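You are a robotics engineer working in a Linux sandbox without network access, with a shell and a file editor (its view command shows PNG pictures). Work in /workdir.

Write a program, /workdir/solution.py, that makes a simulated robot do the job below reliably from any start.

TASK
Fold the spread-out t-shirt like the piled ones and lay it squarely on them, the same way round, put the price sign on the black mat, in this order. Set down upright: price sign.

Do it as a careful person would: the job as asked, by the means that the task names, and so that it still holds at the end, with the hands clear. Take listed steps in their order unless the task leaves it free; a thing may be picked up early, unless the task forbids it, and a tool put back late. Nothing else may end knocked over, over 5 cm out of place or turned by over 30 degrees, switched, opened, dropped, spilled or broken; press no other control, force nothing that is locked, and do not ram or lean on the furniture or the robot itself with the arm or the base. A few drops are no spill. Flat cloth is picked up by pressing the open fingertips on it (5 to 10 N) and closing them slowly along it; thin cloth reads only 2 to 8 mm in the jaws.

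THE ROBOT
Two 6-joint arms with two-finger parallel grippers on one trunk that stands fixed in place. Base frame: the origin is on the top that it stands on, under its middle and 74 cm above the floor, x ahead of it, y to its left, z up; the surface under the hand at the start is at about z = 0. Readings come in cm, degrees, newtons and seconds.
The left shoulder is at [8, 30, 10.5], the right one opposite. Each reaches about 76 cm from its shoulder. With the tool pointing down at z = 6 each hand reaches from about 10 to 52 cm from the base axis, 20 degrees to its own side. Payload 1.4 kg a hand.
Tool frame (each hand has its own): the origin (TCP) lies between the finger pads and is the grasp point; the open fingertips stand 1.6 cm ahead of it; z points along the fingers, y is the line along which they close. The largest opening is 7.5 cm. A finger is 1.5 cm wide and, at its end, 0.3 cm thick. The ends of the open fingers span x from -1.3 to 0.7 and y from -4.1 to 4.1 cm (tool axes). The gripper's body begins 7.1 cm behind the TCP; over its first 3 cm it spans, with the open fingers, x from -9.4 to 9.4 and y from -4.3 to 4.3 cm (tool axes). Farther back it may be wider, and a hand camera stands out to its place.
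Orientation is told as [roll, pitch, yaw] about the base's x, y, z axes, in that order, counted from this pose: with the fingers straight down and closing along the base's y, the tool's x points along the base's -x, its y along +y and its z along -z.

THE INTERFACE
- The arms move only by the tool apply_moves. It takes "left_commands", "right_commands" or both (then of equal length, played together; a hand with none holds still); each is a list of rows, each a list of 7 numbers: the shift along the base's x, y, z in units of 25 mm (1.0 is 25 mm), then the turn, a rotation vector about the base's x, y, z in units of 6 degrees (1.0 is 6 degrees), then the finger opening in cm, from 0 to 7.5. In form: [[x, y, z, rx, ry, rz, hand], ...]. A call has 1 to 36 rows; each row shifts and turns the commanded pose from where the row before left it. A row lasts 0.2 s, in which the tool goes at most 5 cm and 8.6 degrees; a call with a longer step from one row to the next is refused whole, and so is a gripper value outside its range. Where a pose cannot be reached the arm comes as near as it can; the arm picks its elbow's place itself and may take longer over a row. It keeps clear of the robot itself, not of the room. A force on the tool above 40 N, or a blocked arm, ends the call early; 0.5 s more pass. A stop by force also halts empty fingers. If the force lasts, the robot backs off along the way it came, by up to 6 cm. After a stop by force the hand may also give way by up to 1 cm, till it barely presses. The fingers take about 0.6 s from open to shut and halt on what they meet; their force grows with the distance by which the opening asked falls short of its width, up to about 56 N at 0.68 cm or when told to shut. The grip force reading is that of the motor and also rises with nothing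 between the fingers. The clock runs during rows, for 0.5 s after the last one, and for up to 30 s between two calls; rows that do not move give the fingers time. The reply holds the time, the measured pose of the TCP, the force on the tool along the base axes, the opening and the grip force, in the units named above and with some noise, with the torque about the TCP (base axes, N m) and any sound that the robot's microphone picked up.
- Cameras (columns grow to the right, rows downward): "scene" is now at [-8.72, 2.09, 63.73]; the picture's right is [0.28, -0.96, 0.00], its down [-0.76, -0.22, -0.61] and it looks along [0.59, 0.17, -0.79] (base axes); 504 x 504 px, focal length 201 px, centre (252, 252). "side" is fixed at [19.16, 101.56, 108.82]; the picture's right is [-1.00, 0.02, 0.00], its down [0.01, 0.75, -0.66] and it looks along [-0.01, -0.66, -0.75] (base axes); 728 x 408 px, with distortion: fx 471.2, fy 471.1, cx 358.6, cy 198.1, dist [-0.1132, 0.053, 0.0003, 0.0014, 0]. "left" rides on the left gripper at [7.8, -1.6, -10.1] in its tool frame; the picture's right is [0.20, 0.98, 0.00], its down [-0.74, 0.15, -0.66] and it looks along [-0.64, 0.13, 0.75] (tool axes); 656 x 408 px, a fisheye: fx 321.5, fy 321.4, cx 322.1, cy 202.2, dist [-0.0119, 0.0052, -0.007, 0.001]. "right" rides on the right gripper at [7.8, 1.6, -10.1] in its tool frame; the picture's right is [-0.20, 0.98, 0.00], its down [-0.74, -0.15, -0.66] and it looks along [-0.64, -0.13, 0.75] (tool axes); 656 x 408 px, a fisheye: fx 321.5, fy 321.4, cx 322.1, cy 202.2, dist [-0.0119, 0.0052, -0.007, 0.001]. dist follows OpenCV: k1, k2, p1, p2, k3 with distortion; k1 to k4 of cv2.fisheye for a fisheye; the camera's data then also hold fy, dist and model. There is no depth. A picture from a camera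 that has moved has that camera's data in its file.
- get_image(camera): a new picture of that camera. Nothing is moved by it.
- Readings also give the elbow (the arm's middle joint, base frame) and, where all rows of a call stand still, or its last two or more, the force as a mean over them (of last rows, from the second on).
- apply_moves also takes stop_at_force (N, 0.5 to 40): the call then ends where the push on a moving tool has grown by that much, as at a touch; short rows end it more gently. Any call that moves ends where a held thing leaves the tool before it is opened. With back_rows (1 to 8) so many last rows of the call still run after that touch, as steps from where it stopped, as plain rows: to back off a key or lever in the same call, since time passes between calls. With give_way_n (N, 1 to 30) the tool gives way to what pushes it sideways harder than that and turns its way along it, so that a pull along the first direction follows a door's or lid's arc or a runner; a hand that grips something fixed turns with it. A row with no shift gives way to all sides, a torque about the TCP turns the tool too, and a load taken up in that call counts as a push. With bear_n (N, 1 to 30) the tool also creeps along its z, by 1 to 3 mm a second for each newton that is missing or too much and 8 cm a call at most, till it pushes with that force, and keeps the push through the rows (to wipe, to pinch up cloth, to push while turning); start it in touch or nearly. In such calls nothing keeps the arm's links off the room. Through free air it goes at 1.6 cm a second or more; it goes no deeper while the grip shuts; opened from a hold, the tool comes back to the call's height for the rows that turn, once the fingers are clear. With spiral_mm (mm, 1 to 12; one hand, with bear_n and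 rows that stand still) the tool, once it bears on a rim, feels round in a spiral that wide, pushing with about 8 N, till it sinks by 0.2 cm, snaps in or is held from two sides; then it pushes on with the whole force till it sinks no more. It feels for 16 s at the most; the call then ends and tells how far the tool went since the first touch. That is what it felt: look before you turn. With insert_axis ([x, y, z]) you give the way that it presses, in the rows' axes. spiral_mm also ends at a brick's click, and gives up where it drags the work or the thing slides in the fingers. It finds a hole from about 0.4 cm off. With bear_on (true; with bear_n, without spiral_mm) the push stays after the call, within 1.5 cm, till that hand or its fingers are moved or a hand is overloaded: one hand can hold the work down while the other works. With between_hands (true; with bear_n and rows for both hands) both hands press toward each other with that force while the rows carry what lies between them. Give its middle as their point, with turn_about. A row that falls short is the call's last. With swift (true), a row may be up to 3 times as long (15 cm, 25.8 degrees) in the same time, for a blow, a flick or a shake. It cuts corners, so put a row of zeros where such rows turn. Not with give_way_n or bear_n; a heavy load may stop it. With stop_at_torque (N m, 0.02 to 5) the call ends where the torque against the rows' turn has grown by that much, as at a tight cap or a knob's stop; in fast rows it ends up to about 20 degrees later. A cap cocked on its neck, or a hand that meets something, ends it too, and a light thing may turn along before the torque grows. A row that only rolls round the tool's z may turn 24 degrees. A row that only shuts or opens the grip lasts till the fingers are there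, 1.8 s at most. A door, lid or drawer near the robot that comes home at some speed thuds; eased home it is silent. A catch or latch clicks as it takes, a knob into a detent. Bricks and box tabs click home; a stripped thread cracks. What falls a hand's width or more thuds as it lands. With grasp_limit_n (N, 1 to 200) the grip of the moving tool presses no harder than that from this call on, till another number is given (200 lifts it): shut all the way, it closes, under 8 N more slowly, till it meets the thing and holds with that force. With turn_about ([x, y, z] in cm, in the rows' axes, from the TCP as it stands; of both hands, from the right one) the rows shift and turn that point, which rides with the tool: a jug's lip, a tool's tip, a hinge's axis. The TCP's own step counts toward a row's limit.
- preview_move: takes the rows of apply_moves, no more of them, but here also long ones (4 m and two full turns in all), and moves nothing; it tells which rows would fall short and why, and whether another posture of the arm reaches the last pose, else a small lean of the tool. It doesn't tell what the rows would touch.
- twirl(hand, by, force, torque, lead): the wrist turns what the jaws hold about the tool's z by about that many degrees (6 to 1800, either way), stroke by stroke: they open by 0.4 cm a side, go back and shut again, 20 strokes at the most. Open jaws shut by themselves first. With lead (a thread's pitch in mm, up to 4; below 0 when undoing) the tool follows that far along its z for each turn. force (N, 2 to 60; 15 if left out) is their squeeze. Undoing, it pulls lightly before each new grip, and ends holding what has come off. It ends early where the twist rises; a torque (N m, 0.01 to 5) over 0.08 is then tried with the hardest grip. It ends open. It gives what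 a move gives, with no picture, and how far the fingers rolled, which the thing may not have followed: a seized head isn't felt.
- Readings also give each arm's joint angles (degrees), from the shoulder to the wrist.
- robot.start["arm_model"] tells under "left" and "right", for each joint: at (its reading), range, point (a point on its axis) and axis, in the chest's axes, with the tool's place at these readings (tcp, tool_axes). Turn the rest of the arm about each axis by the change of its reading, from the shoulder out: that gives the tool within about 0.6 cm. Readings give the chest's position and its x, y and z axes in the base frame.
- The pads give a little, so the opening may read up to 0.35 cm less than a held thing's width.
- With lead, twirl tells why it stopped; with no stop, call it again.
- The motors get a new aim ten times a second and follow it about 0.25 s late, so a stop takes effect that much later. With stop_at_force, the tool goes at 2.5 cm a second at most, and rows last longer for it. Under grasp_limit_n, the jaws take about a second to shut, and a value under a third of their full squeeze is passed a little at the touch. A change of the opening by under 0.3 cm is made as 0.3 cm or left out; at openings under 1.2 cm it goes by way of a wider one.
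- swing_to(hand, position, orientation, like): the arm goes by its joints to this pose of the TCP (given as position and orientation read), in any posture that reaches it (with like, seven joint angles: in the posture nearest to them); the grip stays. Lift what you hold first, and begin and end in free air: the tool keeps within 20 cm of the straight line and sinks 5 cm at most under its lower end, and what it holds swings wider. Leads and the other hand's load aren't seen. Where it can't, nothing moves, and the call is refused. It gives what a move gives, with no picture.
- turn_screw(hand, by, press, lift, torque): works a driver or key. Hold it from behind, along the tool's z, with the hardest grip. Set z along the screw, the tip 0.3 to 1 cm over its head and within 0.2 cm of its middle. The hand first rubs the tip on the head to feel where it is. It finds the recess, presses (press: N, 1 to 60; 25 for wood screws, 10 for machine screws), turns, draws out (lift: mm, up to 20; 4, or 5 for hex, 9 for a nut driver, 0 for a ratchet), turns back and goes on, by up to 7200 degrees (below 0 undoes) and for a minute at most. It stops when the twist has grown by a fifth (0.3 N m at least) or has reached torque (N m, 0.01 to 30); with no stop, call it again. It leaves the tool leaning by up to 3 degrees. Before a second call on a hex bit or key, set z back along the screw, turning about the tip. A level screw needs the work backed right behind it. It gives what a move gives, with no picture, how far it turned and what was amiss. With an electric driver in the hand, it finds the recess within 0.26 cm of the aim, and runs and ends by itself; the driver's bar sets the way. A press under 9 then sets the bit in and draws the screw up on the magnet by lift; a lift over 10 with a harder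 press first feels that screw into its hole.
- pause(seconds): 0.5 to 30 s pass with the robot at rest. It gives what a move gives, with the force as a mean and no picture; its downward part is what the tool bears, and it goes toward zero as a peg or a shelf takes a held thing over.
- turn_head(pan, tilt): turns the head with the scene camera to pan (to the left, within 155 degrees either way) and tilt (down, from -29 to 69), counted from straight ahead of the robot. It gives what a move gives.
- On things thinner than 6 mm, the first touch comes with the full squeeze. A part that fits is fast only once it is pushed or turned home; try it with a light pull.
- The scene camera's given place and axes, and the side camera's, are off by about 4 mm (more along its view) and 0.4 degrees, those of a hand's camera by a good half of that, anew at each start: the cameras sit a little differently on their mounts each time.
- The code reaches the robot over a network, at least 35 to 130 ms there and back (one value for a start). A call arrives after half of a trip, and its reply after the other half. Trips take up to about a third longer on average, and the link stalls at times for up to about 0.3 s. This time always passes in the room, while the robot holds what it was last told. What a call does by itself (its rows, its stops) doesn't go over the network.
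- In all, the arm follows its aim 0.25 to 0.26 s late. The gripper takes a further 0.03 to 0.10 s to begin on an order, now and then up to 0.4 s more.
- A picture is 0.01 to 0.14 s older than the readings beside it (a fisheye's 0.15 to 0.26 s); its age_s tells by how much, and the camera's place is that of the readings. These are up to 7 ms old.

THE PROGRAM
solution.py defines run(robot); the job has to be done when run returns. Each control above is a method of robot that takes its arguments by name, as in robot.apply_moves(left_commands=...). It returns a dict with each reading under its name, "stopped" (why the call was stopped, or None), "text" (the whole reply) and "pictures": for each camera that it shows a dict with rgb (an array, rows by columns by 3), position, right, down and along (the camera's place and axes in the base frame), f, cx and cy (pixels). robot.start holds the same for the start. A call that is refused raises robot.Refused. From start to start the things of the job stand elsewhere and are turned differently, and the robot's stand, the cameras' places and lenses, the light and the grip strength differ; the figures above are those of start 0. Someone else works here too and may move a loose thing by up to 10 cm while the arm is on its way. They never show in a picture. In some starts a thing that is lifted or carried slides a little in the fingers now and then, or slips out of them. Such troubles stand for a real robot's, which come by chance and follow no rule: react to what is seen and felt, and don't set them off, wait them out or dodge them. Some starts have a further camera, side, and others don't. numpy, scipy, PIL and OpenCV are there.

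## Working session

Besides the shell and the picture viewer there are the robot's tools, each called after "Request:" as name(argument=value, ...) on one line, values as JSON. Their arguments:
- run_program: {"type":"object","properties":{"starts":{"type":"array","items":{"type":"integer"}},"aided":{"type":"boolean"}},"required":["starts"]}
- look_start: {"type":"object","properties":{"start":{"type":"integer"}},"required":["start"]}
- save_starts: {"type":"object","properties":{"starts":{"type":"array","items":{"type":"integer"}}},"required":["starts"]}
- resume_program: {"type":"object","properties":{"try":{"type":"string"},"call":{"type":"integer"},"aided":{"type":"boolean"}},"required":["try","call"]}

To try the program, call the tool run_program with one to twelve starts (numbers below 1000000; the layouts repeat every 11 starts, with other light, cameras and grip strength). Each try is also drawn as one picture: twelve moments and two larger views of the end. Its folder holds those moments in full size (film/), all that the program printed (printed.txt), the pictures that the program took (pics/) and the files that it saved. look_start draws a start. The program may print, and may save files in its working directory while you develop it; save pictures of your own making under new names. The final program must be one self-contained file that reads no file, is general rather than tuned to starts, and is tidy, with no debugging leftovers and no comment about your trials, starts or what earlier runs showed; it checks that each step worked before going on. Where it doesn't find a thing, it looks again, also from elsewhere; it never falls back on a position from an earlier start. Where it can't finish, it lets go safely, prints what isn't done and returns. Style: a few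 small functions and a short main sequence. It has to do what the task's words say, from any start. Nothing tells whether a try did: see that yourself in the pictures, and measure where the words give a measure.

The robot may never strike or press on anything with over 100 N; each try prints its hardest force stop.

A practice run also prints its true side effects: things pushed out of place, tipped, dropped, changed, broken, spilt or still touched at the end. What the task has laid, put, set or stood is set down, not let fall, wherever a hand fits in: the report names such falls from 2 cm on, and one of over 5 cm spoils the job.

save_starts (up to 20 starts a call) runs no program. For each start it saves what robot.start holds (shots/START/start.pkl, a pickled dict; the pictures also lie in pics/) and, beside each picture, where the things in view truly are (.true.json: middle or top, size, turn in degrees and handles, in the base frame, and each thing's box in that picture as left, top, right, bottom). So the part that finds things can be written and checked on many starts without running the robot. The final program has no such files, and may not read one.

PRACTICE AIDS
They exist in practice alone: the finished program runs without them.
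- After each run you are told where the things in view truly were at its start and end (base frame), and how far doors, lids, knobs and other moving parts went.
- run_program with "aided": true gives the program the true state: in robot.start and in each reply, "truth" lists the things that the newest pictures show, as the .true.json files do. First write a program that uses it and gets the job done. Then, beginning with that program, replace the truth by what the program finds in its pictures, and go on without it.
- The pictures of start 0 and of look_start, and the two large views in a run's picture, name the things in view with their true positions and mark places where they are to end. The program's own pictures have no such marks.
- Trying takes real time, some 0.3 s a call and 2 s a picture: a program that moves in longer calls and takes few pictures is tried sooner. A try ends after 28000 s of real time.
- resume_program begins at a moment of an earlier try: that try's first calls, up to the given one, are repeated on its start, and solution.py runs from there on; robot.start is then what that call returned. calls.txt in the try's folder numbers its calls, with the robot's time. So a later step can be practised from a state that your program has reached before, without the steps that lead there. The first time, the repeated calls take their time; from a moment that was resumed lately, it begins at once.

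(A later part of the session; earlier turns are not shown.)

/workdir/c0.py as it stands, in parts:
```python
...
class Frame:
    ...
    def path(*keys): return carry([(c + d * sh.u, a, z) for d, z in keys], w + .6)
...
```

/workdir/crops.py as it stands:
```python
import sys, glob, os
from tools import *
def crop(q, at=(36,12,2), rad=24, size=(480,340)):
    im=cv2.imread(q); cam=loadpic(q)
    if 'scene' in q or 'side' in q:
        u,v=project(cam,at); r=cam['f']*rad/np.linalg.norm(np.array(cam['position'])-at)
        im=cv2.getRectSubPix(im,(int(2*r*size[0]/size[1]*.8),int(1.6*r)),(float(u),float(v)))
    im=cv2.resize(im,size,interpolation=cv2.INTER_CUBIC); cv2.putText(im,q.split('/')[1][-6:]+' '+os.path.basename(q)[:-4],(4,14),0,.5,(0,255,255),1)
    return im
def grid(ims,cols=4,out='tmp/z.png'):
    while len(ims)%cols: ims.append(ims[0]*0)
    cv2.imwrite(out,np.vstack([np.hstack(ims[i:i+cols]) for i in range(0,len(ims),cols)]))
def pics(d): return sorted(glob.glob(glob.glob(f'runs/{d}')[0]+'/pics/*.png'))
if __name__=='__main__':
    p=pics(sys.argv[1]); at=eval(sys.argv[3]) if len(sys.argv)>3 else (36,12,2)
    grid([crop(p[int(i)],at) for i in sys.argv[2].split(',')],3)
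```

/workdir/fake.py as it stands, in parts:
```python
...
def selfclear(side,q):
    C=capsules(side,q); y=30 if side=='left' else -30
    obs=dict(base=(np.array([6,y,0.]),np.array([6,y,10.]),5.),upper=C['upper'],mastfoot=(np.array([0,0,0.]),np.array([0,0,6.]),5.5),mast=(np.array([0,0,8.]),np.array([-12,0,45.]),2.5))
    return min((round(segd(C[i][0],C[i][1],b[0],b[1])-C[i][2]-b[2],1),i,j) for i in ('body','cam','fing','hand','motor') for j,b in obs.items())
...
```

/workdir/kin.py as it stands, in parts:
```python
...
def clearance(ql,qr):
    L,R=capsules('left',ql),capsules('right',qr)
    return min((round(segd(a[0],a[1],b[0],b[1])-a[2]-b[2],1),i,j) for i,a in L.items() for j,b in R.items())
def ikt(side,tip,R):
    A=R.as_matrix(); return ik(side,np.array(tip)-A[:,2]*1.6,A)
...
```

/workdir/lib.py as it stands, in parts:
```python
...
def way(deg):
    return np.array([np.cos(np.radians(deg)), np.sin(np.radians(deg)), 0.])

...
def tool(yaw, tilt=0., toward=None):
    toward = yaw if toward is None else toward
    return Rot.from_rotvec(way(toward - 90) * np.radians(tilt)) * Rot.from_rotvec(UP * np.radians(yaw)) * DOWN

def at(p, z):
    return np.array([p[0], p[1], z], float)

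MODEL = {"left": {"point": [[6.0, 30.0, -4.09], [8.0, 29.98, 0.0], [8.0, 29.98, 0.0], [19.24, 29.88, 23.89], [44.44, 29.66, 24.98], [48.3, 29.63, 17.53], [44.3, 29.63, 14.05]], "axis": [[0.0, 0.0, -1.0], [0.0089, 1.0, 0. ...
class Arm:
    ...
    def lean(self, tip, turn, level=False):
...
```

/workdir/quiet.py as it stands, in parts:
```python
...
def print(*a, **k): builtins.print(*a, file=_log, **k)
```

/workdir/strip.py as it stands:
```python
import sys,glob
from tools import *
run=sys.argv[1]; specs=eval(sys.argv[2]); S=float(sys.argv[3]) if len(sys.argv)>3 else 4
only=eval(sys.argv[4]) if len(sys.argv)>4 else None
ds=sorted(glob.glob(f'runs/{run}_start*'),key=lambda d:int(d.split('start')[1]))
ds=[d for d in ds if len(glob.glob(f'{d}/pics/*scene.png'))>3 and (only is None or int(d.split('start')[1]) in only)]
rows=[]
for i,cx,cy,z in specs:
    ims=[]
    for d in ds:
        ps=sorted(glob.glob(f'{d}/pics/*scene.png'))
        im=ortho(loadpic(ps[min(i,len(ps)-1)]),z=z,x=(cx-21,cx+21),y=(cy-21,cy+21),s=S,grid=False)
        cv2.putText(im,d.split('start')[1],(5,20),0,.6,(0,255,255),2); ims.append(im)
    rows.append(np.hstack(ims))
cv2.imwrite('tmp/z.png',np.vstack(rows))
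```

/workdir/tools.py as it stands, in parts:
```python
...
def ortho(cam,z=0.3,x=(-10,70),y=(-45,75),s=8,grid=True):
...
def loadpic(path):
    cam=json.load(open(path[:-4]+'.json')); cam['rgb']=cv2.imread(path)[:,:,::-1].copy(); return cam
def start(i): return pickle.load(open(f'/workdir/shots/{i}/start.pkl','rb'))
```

```bash
cd /workdir; python strip.py 018 "[(3,32,8,0.3),(5,32,6,1),(-1,46,10,6)]" 5 "[2,3,5,9,10,11]"; cp tmp/z.png tmp/z1.png; ls -d runs/00[2-6]*; tail -n 30 e1.py | cut -c1-200; for d in runs/002_* runs/003_*; do echo $d; head -c 1200 $d/printed.txt; done
```

```text
runs/002_start2
runs/003_start2
runs/003_start4
runs/004_start1
runs/004_start2
runs/004_start4
runs/005_start0
runs/005_start1
runs/005_start2
runs/005_start3
runs/005_start4
runs/005_start5
runs/005_start6
runs/005_start7
runs/006_start3
    pl, pr = neck + 2.5 * u - W * v, hem - 2.2 * u - W * v
    D = np.linalg.norm(pl - pr); mid = (pl + pr) / 2
    rr = np.hypot(pr[0] - 6, pr[1] + 30); tilt = max(0, (rr - 44) * 2.4)
    width = 3.0 if a < 5 else 2.4 if a < 7 else 4.
    print(pl, pr, a, tilt, width)
    b.go({'left': [(at(pl, 10), tool(a), width)]})
    b.pinch({'left': (pl, tool(a))}, width)
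    b.snap('left')
    b.go({'left': [(at(pl + u + v, 3), tool(a, 25, a - 90))], 'right': [(at(pr, 8) - 4 * u, tool(a, tilt), width)]})
    b.pinch({'right': (pr, tool(a, tilt))}, width)
    b.snap('left', 'right', 'side')
    def bar(c, z, a, roll, tl=0, tr=0, d=D + .5):
        R = Rot.from_rotvec(way(a) * np.radians(roll))
        return (at(c, z) - way(a) * d / 2, R * tool(a, tl)), (at(c, z) + way(a) * d / 2, R * tool(a, tr))
    def play(keys, step, tag):
        P = [bar(*k) for k in keys]
        b.go({'left': [p[0] for p in P], 'right': [p[1] for p in P]}, step, tag)
    b.go({'left': [(at(pl + 4 * v, 6), tool(a, 20, a - 90)), (bar(mid + 9 * v, 14, a - 20, 0)[0][0], tool(a - 20, 10, a - 90))],
          'right': [bar(mid + 4 * v, 6, a, 0, 0, tilt)[1], bar(mid + 9 * v, 14, a - 20, 5, 0, tilt)[1]]}, 2.5, 'lift')
    b.snap('left', 'right', 'side', 'scene')
    A = -72; c = np.array([22., 0, 0]); V = way(A + 90)
    play([(c + 17 * V, 20, A * .65, 25, 0, 20), (c + 25 * V, 27, A, 48, 0, 0)], 2.5, 'turn')
    b.snap('left', 'right', 'side', 'scene')
    play([(c + 16 * V, 14, A, 40)], 2.5, 'lay')
    b.snap('side', 'scene')
    play([(c + 3 * V, 2.5, A, 30), (c, 1.2, A, 30)], 2., 'lay')
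    b.snap('left', 'right', 'side', 'scene')
    P = bar(c, 1.2, A, 30)
    b.go({s: [(p, t, 1.5), (p, t, 1.5), (p - 4 * t.apply(UP), t), (p - 4 * t.apply(UP) + 8 * UP, t)] for s, (p, t) in zip(('left', 'right'), P)}, 3, 'off')
    b.snap('left', 'right', 'side', 'scene')
runs/002_start2
[{'name': 'red t-shirt', 'centre': [31.8, 7.8, 0.2], 'corners': [[21.6, -18.0, 0.3], [55.8, -7.6, 0.2], [54.0, 25.6, 0.2], [19.0, 32.4, 0.3]], 'top_z': 0.9, 'own_corners': [[55.8, -7.6, 0.2], [54.0, 25.6, 0.2], [19.0, 32.4, 0.3], [21.6, -18.0, 0.3]], 'lies_open': 1.0, 'neck': [11.5, 6.7, 0.2]}, {'name': 'price sign', 'centre': [10.7, -14.0, 3.0], 'size': [8.0, 3.2, 6.0], 'yaw': -60.0, 'tilt': 0, 'foot_top_z': [0.0, 6.0]}, {'name': 'black mat', 'top': [21.0, 47.0, 0.2], 'size': [11.6, 10.0], 'yaw': 90.0}, {'name': 'folded red t-shirt', 'centre': [44.2, 52.2, 3.1], 'size': [18.9, 22.9, 2.1], 'yaw': 91.0, 'tilt': 0, 'foot_top_z': [2.1, 4.2]}, {'name': 'folded red t-shirt', 'centre': [43.1, 52.9, 1.0], 'size': [18.9, 22.9, 2.1], 'yaw': 89.0, 'tilt': 0, 'foot_top_z': [-0.2, 2.2]}]
still t 0.8 stop None ('left', [39.76, 29.37, 11.45], [-0.7, 0.6, 0.3], [-1.2, 0.4, 0.2], 7.49, 0.0)
time_s: 0.8
left_position: [39.76, 29.37, 11.45]
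left_orientation: [-0.7, 0.6, 0.3]
left_wrist_force: [-1.2, 0.4, 0.2]
left_mean force: [-0.03, -0.28, 0.1]
left_wrist_torque: [-0.01, -0.02, -0.01]
left_opening: 7.49
left_grasp_force: 0.0
left_joint angles: [0.6, 25.2, 0.0, 76.2, 79.2, 89.3, 0.9]
left_elbow: [19runs/003_start2
[14.5 -2.8  0. ] [53.2 -0.7  0. ] 3.0335744591957625 27.750317898227028
go       t=2.8 real=7  | l [15.7 -0.8 10. ] [-1.  1.  2.] F[-2.  5. -2.] g3.04 | r [48.3 -2.1  8.5] [  0. -26.   4.] F[-8. -6. -4.] g2.94
Traceback (most recent call last):
  File "solution.py", line 94, in run
    b.pinch({'left': (pl, tool(a)), 'right': (pr, tool(a, tilt))}, width)
    ~~~~~~~^^^^^^^^^^^^^^^^^^^^^^^^^^^^^^^^^^^^^^^^^^^^^^^^^^^^^^^^^^^^^^
  File "solution.py", line 67, in pinch
    self.go({s: [(at(p, z) - t.apply(UP) * hover, t, width)] for s, (p, t) in spots.items()}, tag='hover')
    ~~~~~~~^^^^^^^^^^^^^^^^^^^^^^^^^^^^^^^^^^^^^^^^^^^^^^^^^^^^^^^^^^^^^^^^^^^^^^^^^^^^^^^^^^^^^^^^^^^^^^^
  File "solution.py", line 53, in go
    last = {s: self.pose(s) + (self.grip[s],) for s in paths}
               ~~~~~~~~~^^^
  File "solution.py", line 32, in pose
    turn = Rot.from_euler('xyz', self.now[s + '_orientation'], degrees=True) * DOWN
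[16.6 -0.1  0. ] [55.2  4.   0. ] 6.005557935622713 37.82833956374999
go       t=2.9 real=9 stopped in row 10 (right hand): the arm was blocked (forearm on the other arm); the commanded pose is now the measured one | l [17.2  2.2 10.1] [1. 1. 4.] F[0. 1. 0.] g2.46 | r [50.5  2.1  8.3] [  0. -36.   6.] F[6. 4. 2.] g2.46
Traceback (most recent call last):
  File "solution.py", line 94, in run
    b.pinch({'left': (pl, tool(a)), 'right': (pr, tool(a, tilt))}, width)
    ~~~~~~~^^^^^^^^^^^^^^^^^^^^^^^^^^^^^^^^^^^^^^^^^^^^^^^^^^^^^^^^^^^^^^
  File "solution.py", line 67, in pinch
    self.go({s: [(at(p, z) - t.apply(UP) * hover, t, width)] for s, (p, t) in spots.items()}, tag='hover')
    ~~~~~~~^^^^^^^^^^^^^^^^^^^^^^^^^^^^^^^^^^^^^^^^^^^^^^^^^^^^^^^^^^^^^^^^^^^^^^^^^^^^^^^^^^^^^^^^^^^^^^^
  File "solution.py", line 53, in go
    last = {s: self.pose(s) + (self.grip[s],) for s in paths}
               ~~~~~~~~~^^^
  File "solution.py", line 32, in pose
    turn = Rot.from_e
```

View /workdir/tmp/z1.png

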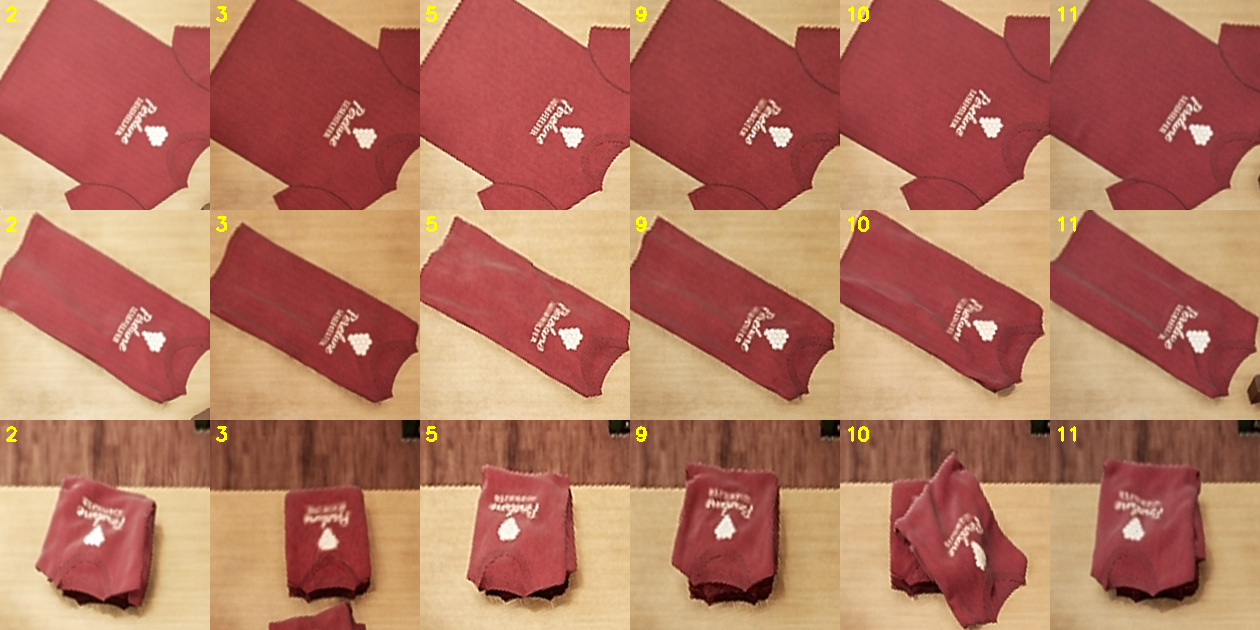

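```bash
cd /workdir; for s in 0 1 2 3 4 5 6 7 8 9 10 11; do echo "== $s"; grep -E "^(touch|pinch)" runs/018_start$s/log.txt | tail -4 | cut -c1-170; done; cat > tmp/v1.py <<'E'
import sys; sys.path.insert(0,'/workdir')
from crops import *
ims=[]
for s in (3,10,5,9):
    p=[q for q in pics(f'018_start{s}') if 'scene' not in q and 'side' not in q]
    L=[q for q in p if 'left' in q]; R=[q for q in p if 'right' in q]
    ims+=[crop(q,size=(400,250)) for q in (L[-5],L[-4],R[-4],R[-3])]
grid(ims,4)
E
python tmp/v1.py
```

```text
== 0
touch 61s  |l [28.1 11.9  0.9] e[ 0.1 -0.1  0.1] r[0 1 0] F[0 0 4] g4.52 |r [41.1  3.4  1.9] e[ 0.1 -0.2  1.1] r[ 0 -1 -1] F[ 0 -1  4] g4.52
pinch 70s  |l [29.8 10.8  0.5] F[-1  1  9] g0.55 |r [41.1  3.5  0.5] F[3 0 8] g0.00
touch 110s  |l [31.7 17.2  2.6] e[ 0.8 -0.2  0.3] r[1 0 0] F[1 2 3] g4.49 |r [33.7  4.1  4.3] e[-0.2 -0.6  2. ] r[-1  0 -1] F[-2 -4 10] g4.47
pinch 114s  |l [31.3 16.9  0.1] F[-3  2  9] g0.00 |r [34.4  5.   1.9] F[0 0 3] g0.00
== 1
touch 70s  |l [24.7  9.4  1.2] e[ 0.6 -0.6  0.4] r[ 0  0 -1] F[0 1 3] g4.49 |r [37.1  1.4  1.2] e[0.2 0.1 0.4] r[ 0 -1 -1] F[0 0 3] g4.49
pinch 79s  |l [26.1  8.1  0.6] F[-1  2  8] g0.55 |r [37.4  1.9  0.6] F[2 2 8] g0.69
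touch 118s  |l [40.4 17.8  3.7] e[0.4 0.1 1.4] r[ 0 -1  1] F[-1  3 10] g4.51 |r [39.5  3.4  3.4] e[0.4 0.4 1.1] r[ 0 -1 -1] F[-2 -1  8] g4.46
pinch 122s  |l [40.3 17.6  3.4] F[0 3 5] g0.00 |r [39.4  3.6  3.2] F[-1 -1 12] g0.00
== 2
touch 58s  |l [26.6 11.   1.1] e[ 0.2 -0.2  0.3] r[0 0 0] F[0 0 3] g4.49 |r [40.5  3.2  1.6] e[0.3 0.2 0.8] r[ 0 -1 -1] F[1 0 4] g4.49
pinch 68s  |l [27.9  9.8  0.7] F[-2  1  9] g0.59 |r [40.7  3.4  0.5] F[3 1 9] g0.17
touch 108s  |l [28.6 19.7  2.5] e[ 0.7 -0.   0.2] r[1 0 1] F[0 1 4] g4.46 |r [31.7  5.4  3.8] e[0.1 0.2 1.5] r[ 0 -1 -1] F[-1 -2  6] g4.46
pinch 115s  |l [29.4 19.   1.3] F[-1  2  9] g0.26 |r [32.2  6.1  1.2] F[ 0 -1  8] g0.17
== 3
touch 70s  |l [25.2  8.6  1.4] e[ 0.6 -0.9  0.6] r[-1  0  0] F[0 0 4] g6.48 |r [37.   1.4  1.2] e[0.2 0.3 0.4] r[ 0 -1 -1] F[ 0 -1  2] g6.48
pinch 80s  |l [26.5  7.4  1.1] F[0 0 8] g0.75 |r [37.1  1.6  0.8] F[3 2 8] g0.87
touch 121s  |l [32.  11.2  3. ] e[-0.2 -0.1  0.7] r[0 0 0] F[-1  2  6] g4.47 |r [27.9 -2.6  2.5] e[0.3 0.5 0.2] r[ 0  0 -1] F[0 0 2] g4.56
pinch 126s  |l [32.6 10.7  0.5] F[0 1 9] g0.00 |r [27.6 -2.2  0.5] F[ 0 -1  9] g0.00
== 4
touch 71s  |l [28.9  7.1  1.4] e[ 0.6 -0.7  0.6] r[-1  0  0] F[0 0 2] g6.51 |r [39.6  0.8  1. ] e[-0.6 -0.7  0.2] r[ 1 -2 -1] F[7 5 4] g6.51
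pinch 84s  |l [31.   5.6  0. ] F[-1 -1  8] g0.35 |r [40.4  2.1  0.8] F[4 3 8] g0.00
touch 125s  |l [35.  21.1  2.7] e[ 0.5 -0.   0.4] r[1 0 0] F[0 3 4] g4.45 |r [37.4  6.   4. ] e[-0.4 -0.5  1.7] r[ 0  0 -1] F[ 2  1 14] g4.49
pinch 129s  |l [35.2 21.4  0. ] F[-1  3  9] g0.00 |r [38.8  6.2  4.1] F[-3 -6  8] g0.00
== 5
touch 84s  |l [25.6  8.9  1.2] e[ 0.5 -0.6  0.4] r[0 0 0] F[1 1 3] g6.48 |r [37.2  1.2  1. ] e[0.3 0.2 0.2] r[ 0 -1  0] F[-1  0  2] g6.45
pinch 95s  |l [27.4  7.1  0.3] F[-1  1  9] g0.63 |r [37.7  1.9  0.5] F[2 1 8] g0.63
touch 137s  |l [28.2 18.2  2.6] e[ 0.5 -0.2  0.3] r[1 0 0] F[0 1 2] g4.50 |r [31.1  4.   2.5] e[0.5 0.4 0.2] r[ 0 -1 -1] F[ 0 -1  2] g4.53
pinch 151s  |l [28.  17.5  0.3] F[-1  2  9] g0.42 |r [31.   4.7  0.9] F[1 1 8] g0.33
== 6
touch 64s  |l [28.1 11.1  1.2] e[ 0.3 -0.3  0.4] r[-1  0  0] F[-1  0  4] g6.50 |r [41.4  3.1  2. ] e[ 0.2 -0.   1.2] r[ 0 -1  0] F[ 1 -1  2] g6.51
pinch 75s  |l [29.6  9.8  0.9] F[-1  2  9] g0.69 |r [41.5  3.3  0.6] F[1 0 8] g0.32
touch 115s  |l [38.9 24.1  2.6] e[ 0.6 -0.1  0.3] r[0 0 0] F[-1  2  2] g4.49 |r [45.  10.9  5. ] e[-0.  -0.   2.7] r[ 1 -2 -1] F[ 2  0 17] g4.54
pinch 119s  |l [38.5 23.6  0.5] F[-2  2  9] g0.00 |r [44.8 11.1  4.6] F[-4 -4  9] g0.00
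== 7
touch 90s  |l [24.9  9.7  1.3] e[ 0.5 -0.7  0.5] r[0 0 0] F[0 0 4] g4.50 |r [37.1  1.4  0.9] e[0.4 0.1 0.1] r[ 0 -1 -1] F[0 0 2] g4.47
pinch 102s  |l [27.3  7.2  0.4] F[-1  1 11] g0.44 |r [37.9  2.3  0.1] F[ 2  1 11] g0.29
touch 142s  |l [33.5 13.3  3.6] e[0.3 0.  1.3] r[ 0 -1  0] F[-2  3 10] g4.46 |r [30.6  2.3  2.3] e[ 0.1 -0.4  0. ] r[-1  0 -1] F[-2 -3  2] g4.49
pinch 152s  |l [34.4 13.2  3.6] F[-2  6  8] g0.00 |r [31.3  2.6  1.8] F[ 0 -8  8] g0.36
== 8
== 9
touch 64s  |l [25.1  9.3  1.4] e[ 0.7 -0.9  0.6] r[-1  0  0] F[0 0 3] g5.50 |r [37.   1.3  1. ] e[0.5 0.1 0.2] r[ 0 -1 -1] F[ 0 -1  2] g5.50
pinch 80s  |l [26.6  7.8  0.9] F[-1  2  9] g0.46 |r [37.2  1.6  0.7] F[3 1 7] g0.76
touch 118s  |l [27.5 20.2  2.4] e[ 0.6 -0.2  0.1] r[1 0 0] F[0 2 3] g4.51 |r [31.   6.2  2.8] e[0.4 0.4 0.5] r[ 0 -1  0] F[1 0 3] g4.53
pinch 133s  |l [27.6 19.5  0.3] F[-4  3 10] g0.39 |r [31.3  6.9  1.1] F[ 1 -2  8] g0.76
== 10
touch 52s  |l [29.6 13.3  1.3] e[ 0.7 -0.5  0.5] r[0 1 0] F[ 2 -1  4] g5.51 |r [42.7  5.8  1.1] e[-0.1 -0.1  0.3] r[0 0 0] F[2 1 3] g5.47
pinch 68s  |l [30.9 12.6  0.9] F[-2  0  7] g0.49 |r [43.2  6.5  0.5] F[1 0 5] g0.34
touch 108s  |l [36.2 17.4  3.8] e[0.6 0.1 1.5] r[ 0 -1  0] F[-1  3 11] g4.46 |r [33.5  3.7  2.6] e[0.5 0.4 0.3] r[ 0 -1 -1] F[0 0 2] g4.54
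pinch 122s  |l [36.1 16.6  3.9] F[0 2 9] g0.00 |r [33.3  4.4  0.9] F[ 0 -2  8] g0.74
== 11
touch 74s  |l [26.3 10.5  1.3] e[ 0.7 -0.5  0.5] r[0 0 0] F[1 1 3] g5.51 |r [38.6  1.7  1.1] e[ 0.2 -0.1  0.3] r[ 0 -1 -1] F[ 0 -1  2] g5.51
pinch 86s  |l [28.   9.   0.6] F[0 2 8] g0.74 |r [38.9  2.2  0.4] F[3 2 8] g0.55
touch 124s  |l [28.4 18.5  2.5] e[ 0.5 -0.3  0.2] r[1 0 0] F[0 0 3] g4.51 |r [31.1  4.2  2.5] e[0.4 0.3 0.2] r[ 0 -1 -1] F[ 0 -2  4] g4.51
pinch 138s  |l [29.8 17.5  0.8] F[0 0 8] g0.59 |r [30.8  4.6  0.9] F[-1 -2  7] g0.52
```

View /workdir/tmp/z.png

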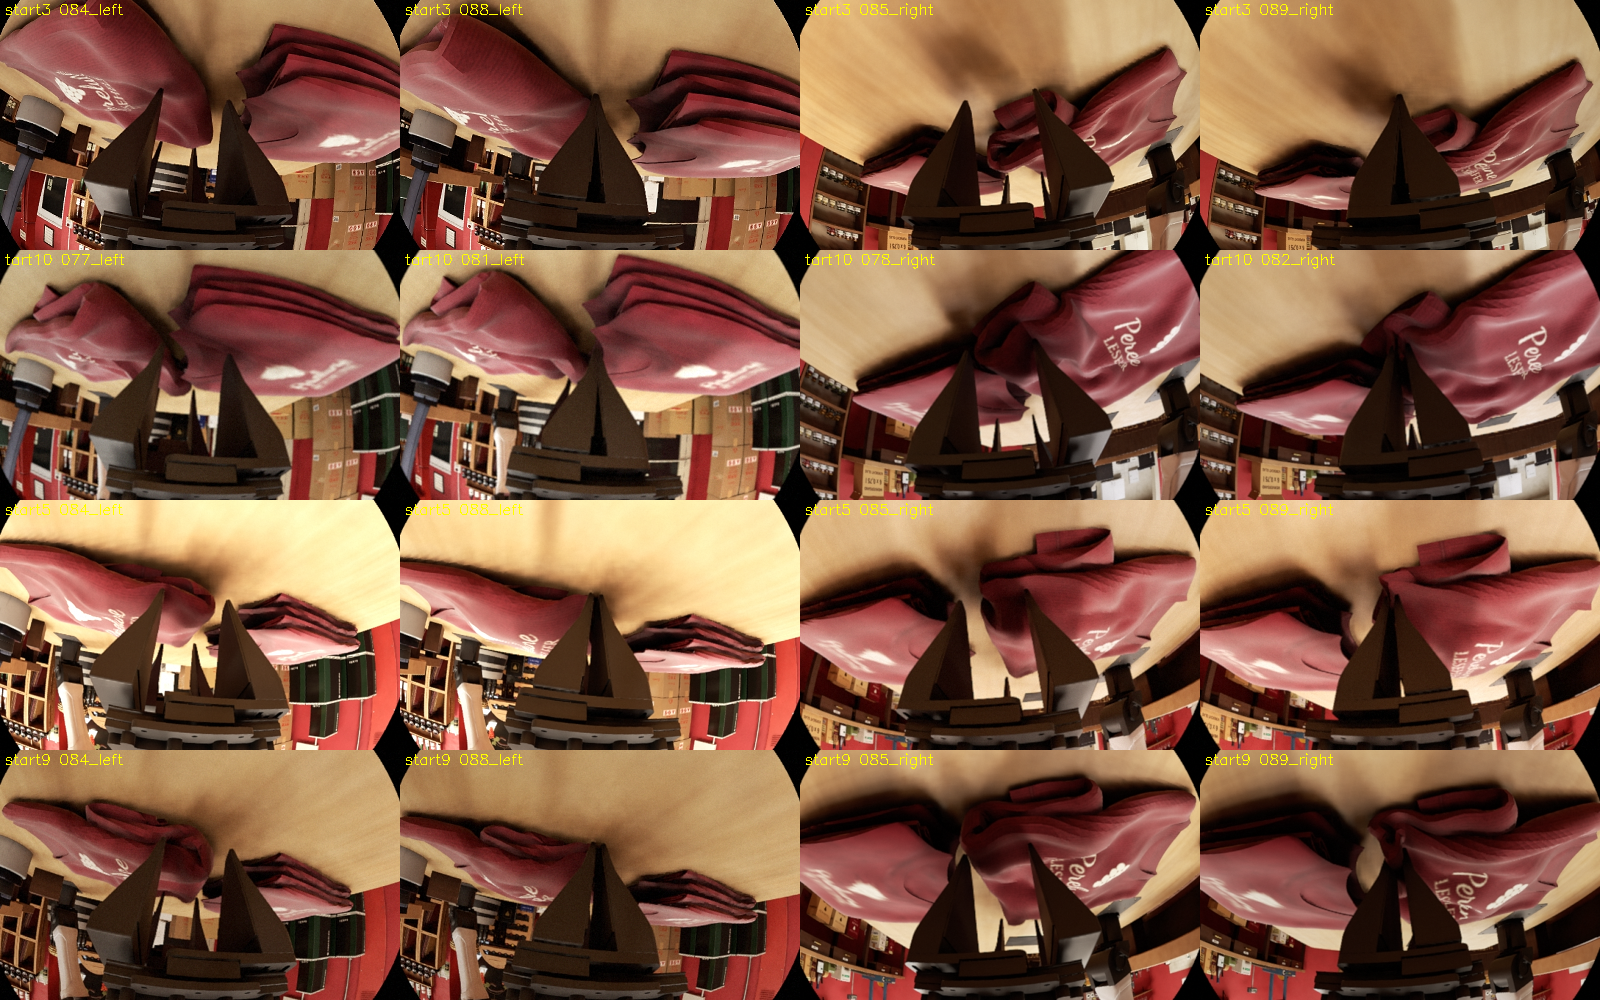

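```bash
cd /workdir; python strip.py 018 "[(3,30,8,0.3),(4,31,8,0.5),(5,32,6,1)]" 6 "[0,1,4,6,7]"; cat > tmp/cl.py <<'E'
import sys; sys.path.insert(0,'/workdir')
from lib import *
from kin import *
from fake import selfclear
A={s:Arm(MODEL[s],np.array([0,0,10.5])) for s in MODEL}
def t(c,a,gl,gr,yl=0,yr=0):
    c=at(c,1); out={}
    for s,g,y in(('left',gl,yl),('right',gr,yr)):
        p=c+g[0]*way(a)+g[1]*way(a+90); out[s]=(p,A[s].lean(p,tool(a+y)))
    ql,el=ikt('left',*out['left']); qr,er=ikt('right',*out['right'])
    print(c[:2],a,gl,gr,'err %.1f %.1f'%(el,er),clearance(ql,qr),selfclear('left',ql),selfclear('right',qr))
for c in((30,8),(30,4)):
  for a in(0,15,30):
    for gl,gr in(((17,0),(-17,0)),((17,-5),(-17,0)),((17,-5),(-17,5))):
        t(c,a,gl,gr)
for a in (0,15,30,40):
    t((30,7),a,(-16,5),(16,-5)); t((30,7),a,(-16,0),(16,0))
E
python tmp/cl.py
```

```text
[30.  8.] 0 (17, 0) (-17, 0) err 0.0 0.0 (np.float64(-0.4), 'upper', 'motor') (np.float64(13.8), 'cam', 'upper') (np.float64(4.4), 'cam', 'mastfoot')
[30.  8.] 0 (17, -5) (-17, 0) err 0.0 0.0 (np.float64(-1.9), 'upper', 'motor') (np.float64(15.6), 'cam', 'upper') (np.float64(4.4), 'cam', 'mastfoot')
[30.  8.] 0 (17, -5) (-17, 5) err 0.0 0.0 (np.float64(-6.3), 'upper', 'motor') (np.float64(15.6), 'cam', 'upper') (np.float64(8.2), 'cam', 'mastfoot')
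[30.  8.] 15 (17, 0) (-17, 0) err 0.0 0.0 (np.float64(5.0), 'upper', 'motor') (np.float64(16.4), 'cam', 'upper') (np.float64(1.9), 'cam', 'mastfoot')
[30.  8.] 15 (17, -5) (-17, 0) err 0.0 0.0 (np.float64(2.8), 'upper', 'motor') (np.float64(15.6), 'cam', 'upper') (np.float64(1.9), 'cam', 'mastfoot')
[30.  8.] 15 (17, -5) (-17, 5) err 0.0 0.0 (np.float64(-1.2), 'upper', 'motor') (np.float64(15.6), 'cam', 'upper') (np.float64(3.1), 'cam', 'mastfoot')
[30.  8.] 30 (17, 0) (-17, 0) err 0.0 0.0 (np.float64(10.9), 'upper', 'motor') (np.float64(19.7), 'cam', 'upper') (np.float64(4.4), 'cam', 'mastfoot')
[30.  8.] 30 (17, -5) (-17, 0) err 0.0 0.0 (np.float64(8.2), 'upper', 'motor') (np.float64(18.5), 'cam', 'upper') (np.float64(4.4), 'cam', 'mastfoot')
[30.  8.] 30 (17, -5) (-17, 5) err 0.0 0.0 (np.float64(4.1), 'upper', 'motor') (np.float64(18.5), 'cam', 'upper') (np.float64(1.7), 'cam', 'mastfoot')
[30.  4.] 0 (17, 0) (-17, 0) err 0.0 0.0 (np.float64(2.0), 'upper', 'motor') (np.float64(15.3), 'cam', 'upper') (np.float64(2.1), 'cam', 'mastfoot')
[30.  4.] 0 (17, -5) (-17, 0) err 0.0 0.0 (np.float64(0.6), 'upper', 'motor') (np.float64(17.7), 'cam', 'upper') (np.float64(2.1), 'cam', 'mastfoot')
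[30.  4.] 0 (17, -5) (-17, 5) err 0.0 0.0 (np.float64(-3.8), 'upper', 'motor') (np.float64(17.7), 'cam', 'upper') (np.float64(5.1), 'cam', 'mastfoot')
[30.  4.] 15 (17, 0) (-17, 0) err 0.0 0.0 (np.float64(6.8), 'upper', 'motor') (np.float64(15.8), 'cam', 'upper') (np.float64(2.0), 'cam', 'mastfoot')
[30.  4.] 15 (17, -5) (-17, 0) err 0.0 0.0 (np.float64(5.1), 'upper', 'motor') (np.float64(17.2), 'cam', 'upper') (np.float64(2.0), 'cam', 'mastfoot')
[30.  4.] 15 (17, -5) (-17, 5) err 0.0 0.0 (np.float64(1.2), 'upper', 'motor') (np.float64(17.2), 'cam', 'upper') (np.float64(1.3), 'cam', 'mastfoot')
[30.  4.] 30 (17, 0) (-17, 0) err 0.0 0.0 (np.float64(11.9), 'cam', 'motor') (np.float64(19.6), 'motor', 'upper') (np.float64(6.4), 'cam', 'mastfoot')
[30.  4.] 30 (17, -5) (-17, 0) err 0.0 0.0 (np.float64(9.9), 'upper', 'motor') (np.float64(18.2), 'cam', 'upper') (np.float64(6.4), 'cam', 'mastfoot')
[30.  4.] 30 (17, -5) (-17, 5) err 0.0 0.0 (np.float64(6.3), 'upper', 'motor') (np.float64(18.2), 'cam', 'upper') (np.float64(2.6), 'cam', 'mastfoot')
[30.  7.] 0 (-16, 5) (16, -5) err 0.0 0.0 (np.float64(11.2), 'motor', 'cam') (np.float64(7.8), 'cam', 'mastfoot') (np.float64(17.3), 'cam', 'upper')
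[30.  7.] 0 (-16, 0) (16, 0) err 0.0 0.0 (np.float64(7.9), 'motor', 'elbow') (np.float64(4.2), 'cam', 'mastfoot') (np.float64(20.1), 'cam', 'upper')
[30.  7.] 15 (-16, 5) (16, -5) err 0.0 0.0 (np.float64(9.5), 'motor', 'elbow') (np.float64(3.2), 'cam', 'mastfoot') (np.float64(18.3), 'cam', 'upper')
[30.  7.] 15 (-16, 0) (16, 0) err 0.0 0.0 (np.float64(3.2), 'motor', 'elbow') (np.float64(2.4), 'cam', 'mastfoot') (np.float64(20.4), 'cam', 'upper')
[30.  7.] 30 (-16, 5) (16, -5) err 0.0 0.0 (np.float64(4.9), 'motor', 'elbow') (np.float64(2.3), 'cam', 'mastfoot') (np.float64(20.3), 'cam', 'upper')
[30.  7.] 30 (-16, 0) (16, 0) err 0.0 0.0 (np.float64(-0.4), 'motor', 'elbow') (np.float64(5.2), 'cam', 'mastfoot') (np.float64(21.5), 'cam', 'upper')
[30.  7.] 40 (-16, 5) (16, -5) err 0.0 0.0 (np.float64(1.6), 'motor', 'elbow') (np.float64(4.4), 'cam', 'mastfoot') (np.float64(20.9), 'cam', 'upper')
[30.  7.] 40 (-16, 0) (16, 0) err 0.0 0.0 (np.float64(-1.3), 'motor', 'elbow') (np.float64(8.6), 'cam', 'mastfoot') (np.float64(21.8), 'motor', 'upper')
```

View /workdir/tmp/z.png

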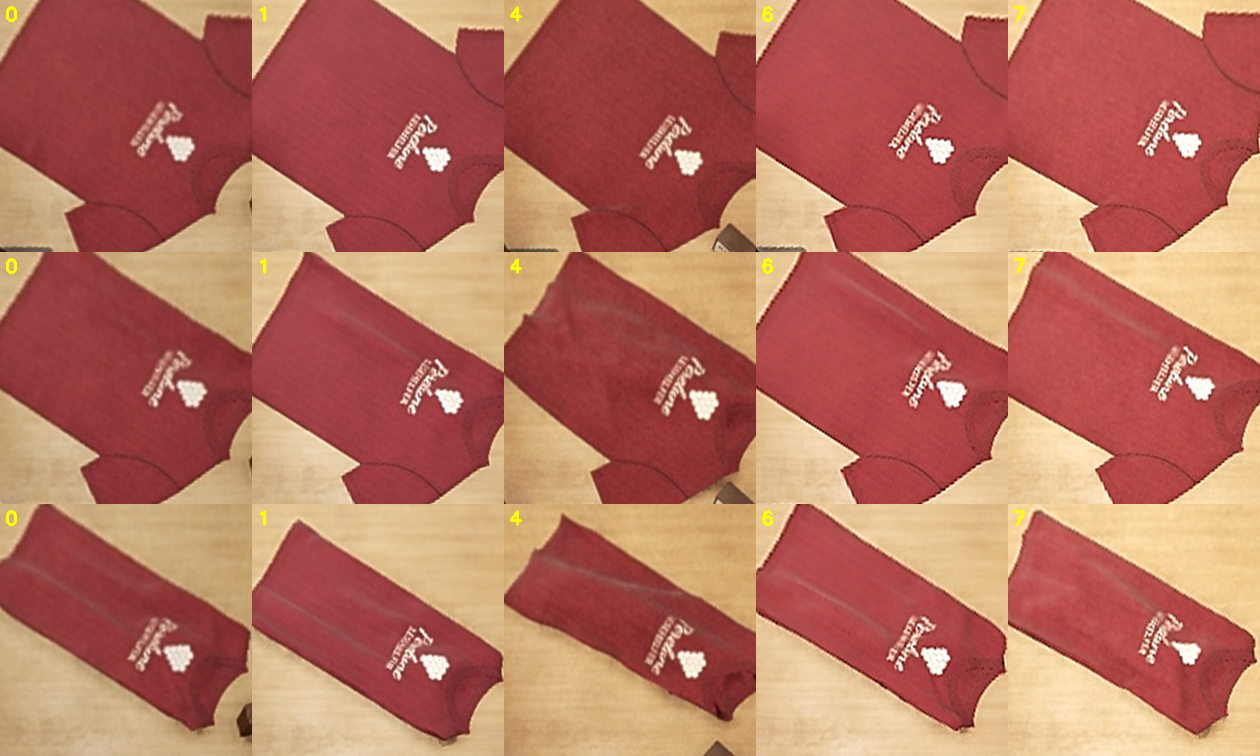

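```bash
cd /workdir; grep -h "note:" runs/*/log.txt | sed 's/[0-9.]\+/N/g' | cut -c1-200 | sort | uniq -c | sort -rn | head -20; cat > tmp/v2.py <<'E'
import sys,glob; sys.path.insert(0,'/workdir')
from tools import *
ims=[]
for s in range(20):
    cam=loadpic(f'shots/{s}/pics/000_scene.png')
    T=json.load(open(f'shots/{s}/pics/000_scene.true.json'))['things']
    g=[t for t in T if 'sign' in t['name']]
    im=ortho(cam,z=3,x=(-10,25),y=(-32,8),s=6,grid=False)
    cv2.putText(im,str(s)+' '+str([round(x) for x in start(s)['head pan, tilt']]) ,(5,15),0,.5,(0,255,255),1); ims.append(im)
cv2.imwrite('tmp/z.png',np.vstack([np.hstack(ims[i:i+5]) for i in range(0,20,5)]))
E
python tmp/v2.py; cat runs/018_start8/printed.txt | tail -12; cat runs/018_start5/printed.txt | tail -20 | cut -c1-600
```

```text
     24       note: stops so far: N, the hardest at N N
      5       note: right hand out of reach, approached as far as the arm can: row N (row N: joint N at its end (N is at the shoulder); short by N cm and N degrees)
      4       note: right hand out of reach, approached as far as the arm can: row N (row N: joint N, N at its end (N is at the shoulder); short by N cm and N degrees)
      4       note: left hand out of reach, approached as far as the arm can: row N (row N: joint N at its end (N is at the shoulder); short by N cm and N degrees)
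      1       note: stopped in row N (right hand): the held thing left the tool; the commanded pose is now the measured one
      1       note: stopped in row N (right hand): the force on the tool passed its limit at N N (the readings are from after the stop); the commanded pose is now the measured one
  File "<frozen runpy>", line 203, in _run_module_as_main
  File "<frozen runpy>", line 88, in _run_code
  File "solution.py", line 302, in run
    sh = look(b, f.a % 360 - 180, ((35, 11), 5, 44.8, 33.3))
  File "solution.py", line 219, in look
    sh = Shape(cloth_points(cam, z, at(near, 0)), a)
               ~~~~~~~~~~~~^^^^^^^^^^^^^^^^^^^^^
  File "solution.py", line 159, in cloth_points
    core = max(parts, key=lambda m: np.exp(-(np.linalg.norm(GRID[m] - near, axis=1) / 15) ** 2).sum())
ValueError: max() iterable argument is empty
```

View /workdir/tmp/z.png

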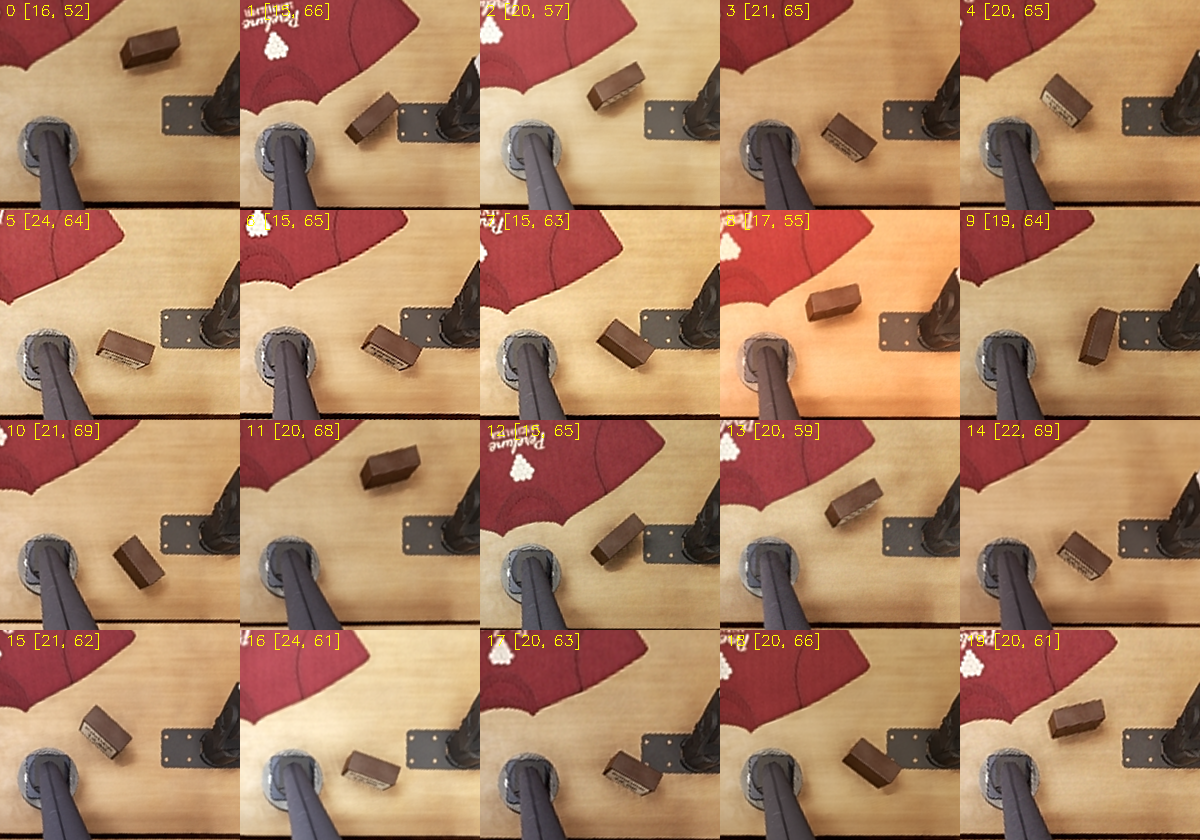

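Request:
save_starts(starts=[20,21,22,23,24,25,26,27,28,29,30,31,32,33,34,35,36,37,38,39])

```text
shots/20: start.pkl, pics/000_scene.true.json, pics/000_right.true.json, pics/000_left.true.json, pics/000_side.true.json
shots/21: start.pkl, pics/000_scene.true.json, pics/000_right.true.json, pics/000_left.true.json, pics/000_side.true.json
shots/22: start.pkl, pics/000_scene.true.json, pics/000_right.true.json, pics/000_left.true.json, pics/000_side.true.json
shots/23: start.pkl, pics/000_scene.true.json, pics/000_right.true.json, pics/000_left.true.json, pics/000_side.true.json
shots/24: start.pkl, pics/000_scene.true.json, pics/000_right.true.json, pics/000_left.true.json, pics/000_side.true.json
shots/25: start.pkl, pics/000_scene.true.json, pics/000_right.true.json, pics/000_left.true.json, pics/000_side.true.json
shots/26: start.pkl, pics/000_scene.true.json, pics/000_right.true.json, pics/000_left.true.json, pics/000_side.true.json
shots/27: start.pkl, pics/000_scene.true.json, pics/000_right.true.json, pics/000_left.true.json, pics/000_side.true.json
shots/28: start.pkl, pics/000_scene.true.json, pics/000_right.true.json, pics/000_left.true.json, pics/000_side.true.json
shots/29: start.pkl, pics/000_scene.true.json, pics/000_right.true.json, pics/000_left.true.json, pics/000_side.true.json
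shots/30: start.pkl, pics/000_scene.true.json, pics/000_right.true.json, pics/000_left.true.json, pics/000_side.true.json
shots/31: start.pkl, pics/000_scene.true.json, pics/000_right.true.json, pics/000_left.true.json, pics/000_side.true.json
shots/32: start.pkl, pics/000_scene.true.json, pics/000_right.true.json, pics/000_left.true.json, pics/000_side.true.json
shots/33: start.pkl, pics/000_scene.true.json, pics/000_right.true.json, pics/000_left.true.json, pics/000_side.true.json
shots/34: start.pkl, pics/000_scene.true.json, pics/000_right.true.json, pics/000_left.true.json, pics/000_side.true.json
shots/35: start.pkl, pics/000_scene.true.json, pics/000_right.true.json, pics/000_left.true.json, pics/000_side.true.json
shots/36: start.pkl, pics/000_scene.true.json, pics/000_right.true.json, pics/000_left.true.json, pics/000_side.true.json
shots/37: start.pkl, pics/000_scene.true.json, pics/000_right.true.json, pics/000_left.true.json, pics/000_side.true.json
shots/38: start.pkl, pics/000_scene.true.json, pics/000_right.true.json, pics/000_left.true.json, pics/000_side.true.json
shots/39: start.pkl, pics/000_scene.true.json, pics/000_right.true.json, pics/000_left.true.json, pics/000_side.true.json
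```

Request:
save_starts(starts=[40,41,42,43,44,45,46,47,48,49,50,51,52,53,54,55,56,57,58,59])

```text
shots/40: start.pkl, pics/000_scene.true.json, pics/000_right.true.json, pics/000_left.true.json, pics/000_side.true.json
shots/41: start.pkl, pics/000_scene.true.json, pics/000_right.true.json, pics/000_left.true.json, pics/000_side.true.json
shots/42: start.pkl, pics/000_scene.true.json, pics/000_right.true.json, pics/000_left.true.json, pics/000_side.true.json
shots/43: start.pkl, pics/000_scene.true.json, pics/000_right.true.json, pics/000_left.true.json, pics/000_side.true.json
shots/44: start.pkl, pics/000_scene.true.json, pics/000_right.true.json, pics/000_left.true.json, pics/000_side.true.json
shots/45: start.pkl, pics/000_scene.true.json, pics/000_right.true.json, pics/000_left.true.json, pics/000_side.true.json
shots/46: start.pkl, pics/000_scene.true.json, pics/000_right.true.json, pics/000_left.true.json, pics/000_side.true.json
shots/47: start.pkl, pics/000_scene.true.json, pics/000_right.true.json, pics/000_left.true.json, pics/000_side.true.json
shots/48: start.pkl, pics/000_scene.true.json, pics/000_right.true.json, pics/000_left.true.json, pics/000_side.true.json
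shots/49: start.pkl, pics/000_scene.true.json, pics/000_right.true.json, pics/000_left.true.json, pics/000_side.true.json
shots/50: start.pkl, pics/000_scene.true.json, pics/000_right.true.json, pics/000_left.true.json, pics/000_side.true.json
shots/51: start.pkl, pics/000_scene.true.json, pics/000_right.true.json, pics/000_left.true.json, pics/000_side.true.json
shots/52: start.pkl, pics/000_scene.true.json, pics/000_right.true.json, pics/000_left.true.json, pics/000_side.true.json
shots/53: start.pkl, pics/000_scene.true.json, pics/000_right.true.json, pics/000_left.true.json, pics/000_side.true.json
shots/54: start.pkl, pics/000_scene.true.json, pics/000_right.true.json, pics/000_left.true.json, pics/000_side.true.json
shots/55: start.pkl, pics/000_scene.true.json, pics/000_right.true.json, pics/000_left.true.json, pics/000_side.true.json
shots/56: start.pkl, pics/000_scene.true.json, pics/000_right.true.json, pics/000_left.true.json, pics/000_side.true.json
shots/57: start.pkl, pics/000_scene.true.json, pics/000_right.true.json, pics/000_left.true.json, pics/000_side.true.json
shots/58: start.pkl, pics/000_scene.true.json, pics/000_right.true.json, pics/000_left.true.json, pics/000_side.true.json
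shots/59: start.pkl, pics/000_scene.true.json, pics/000_right.true.json, pics/000_left.true.json, pics/000_side.true.json
```

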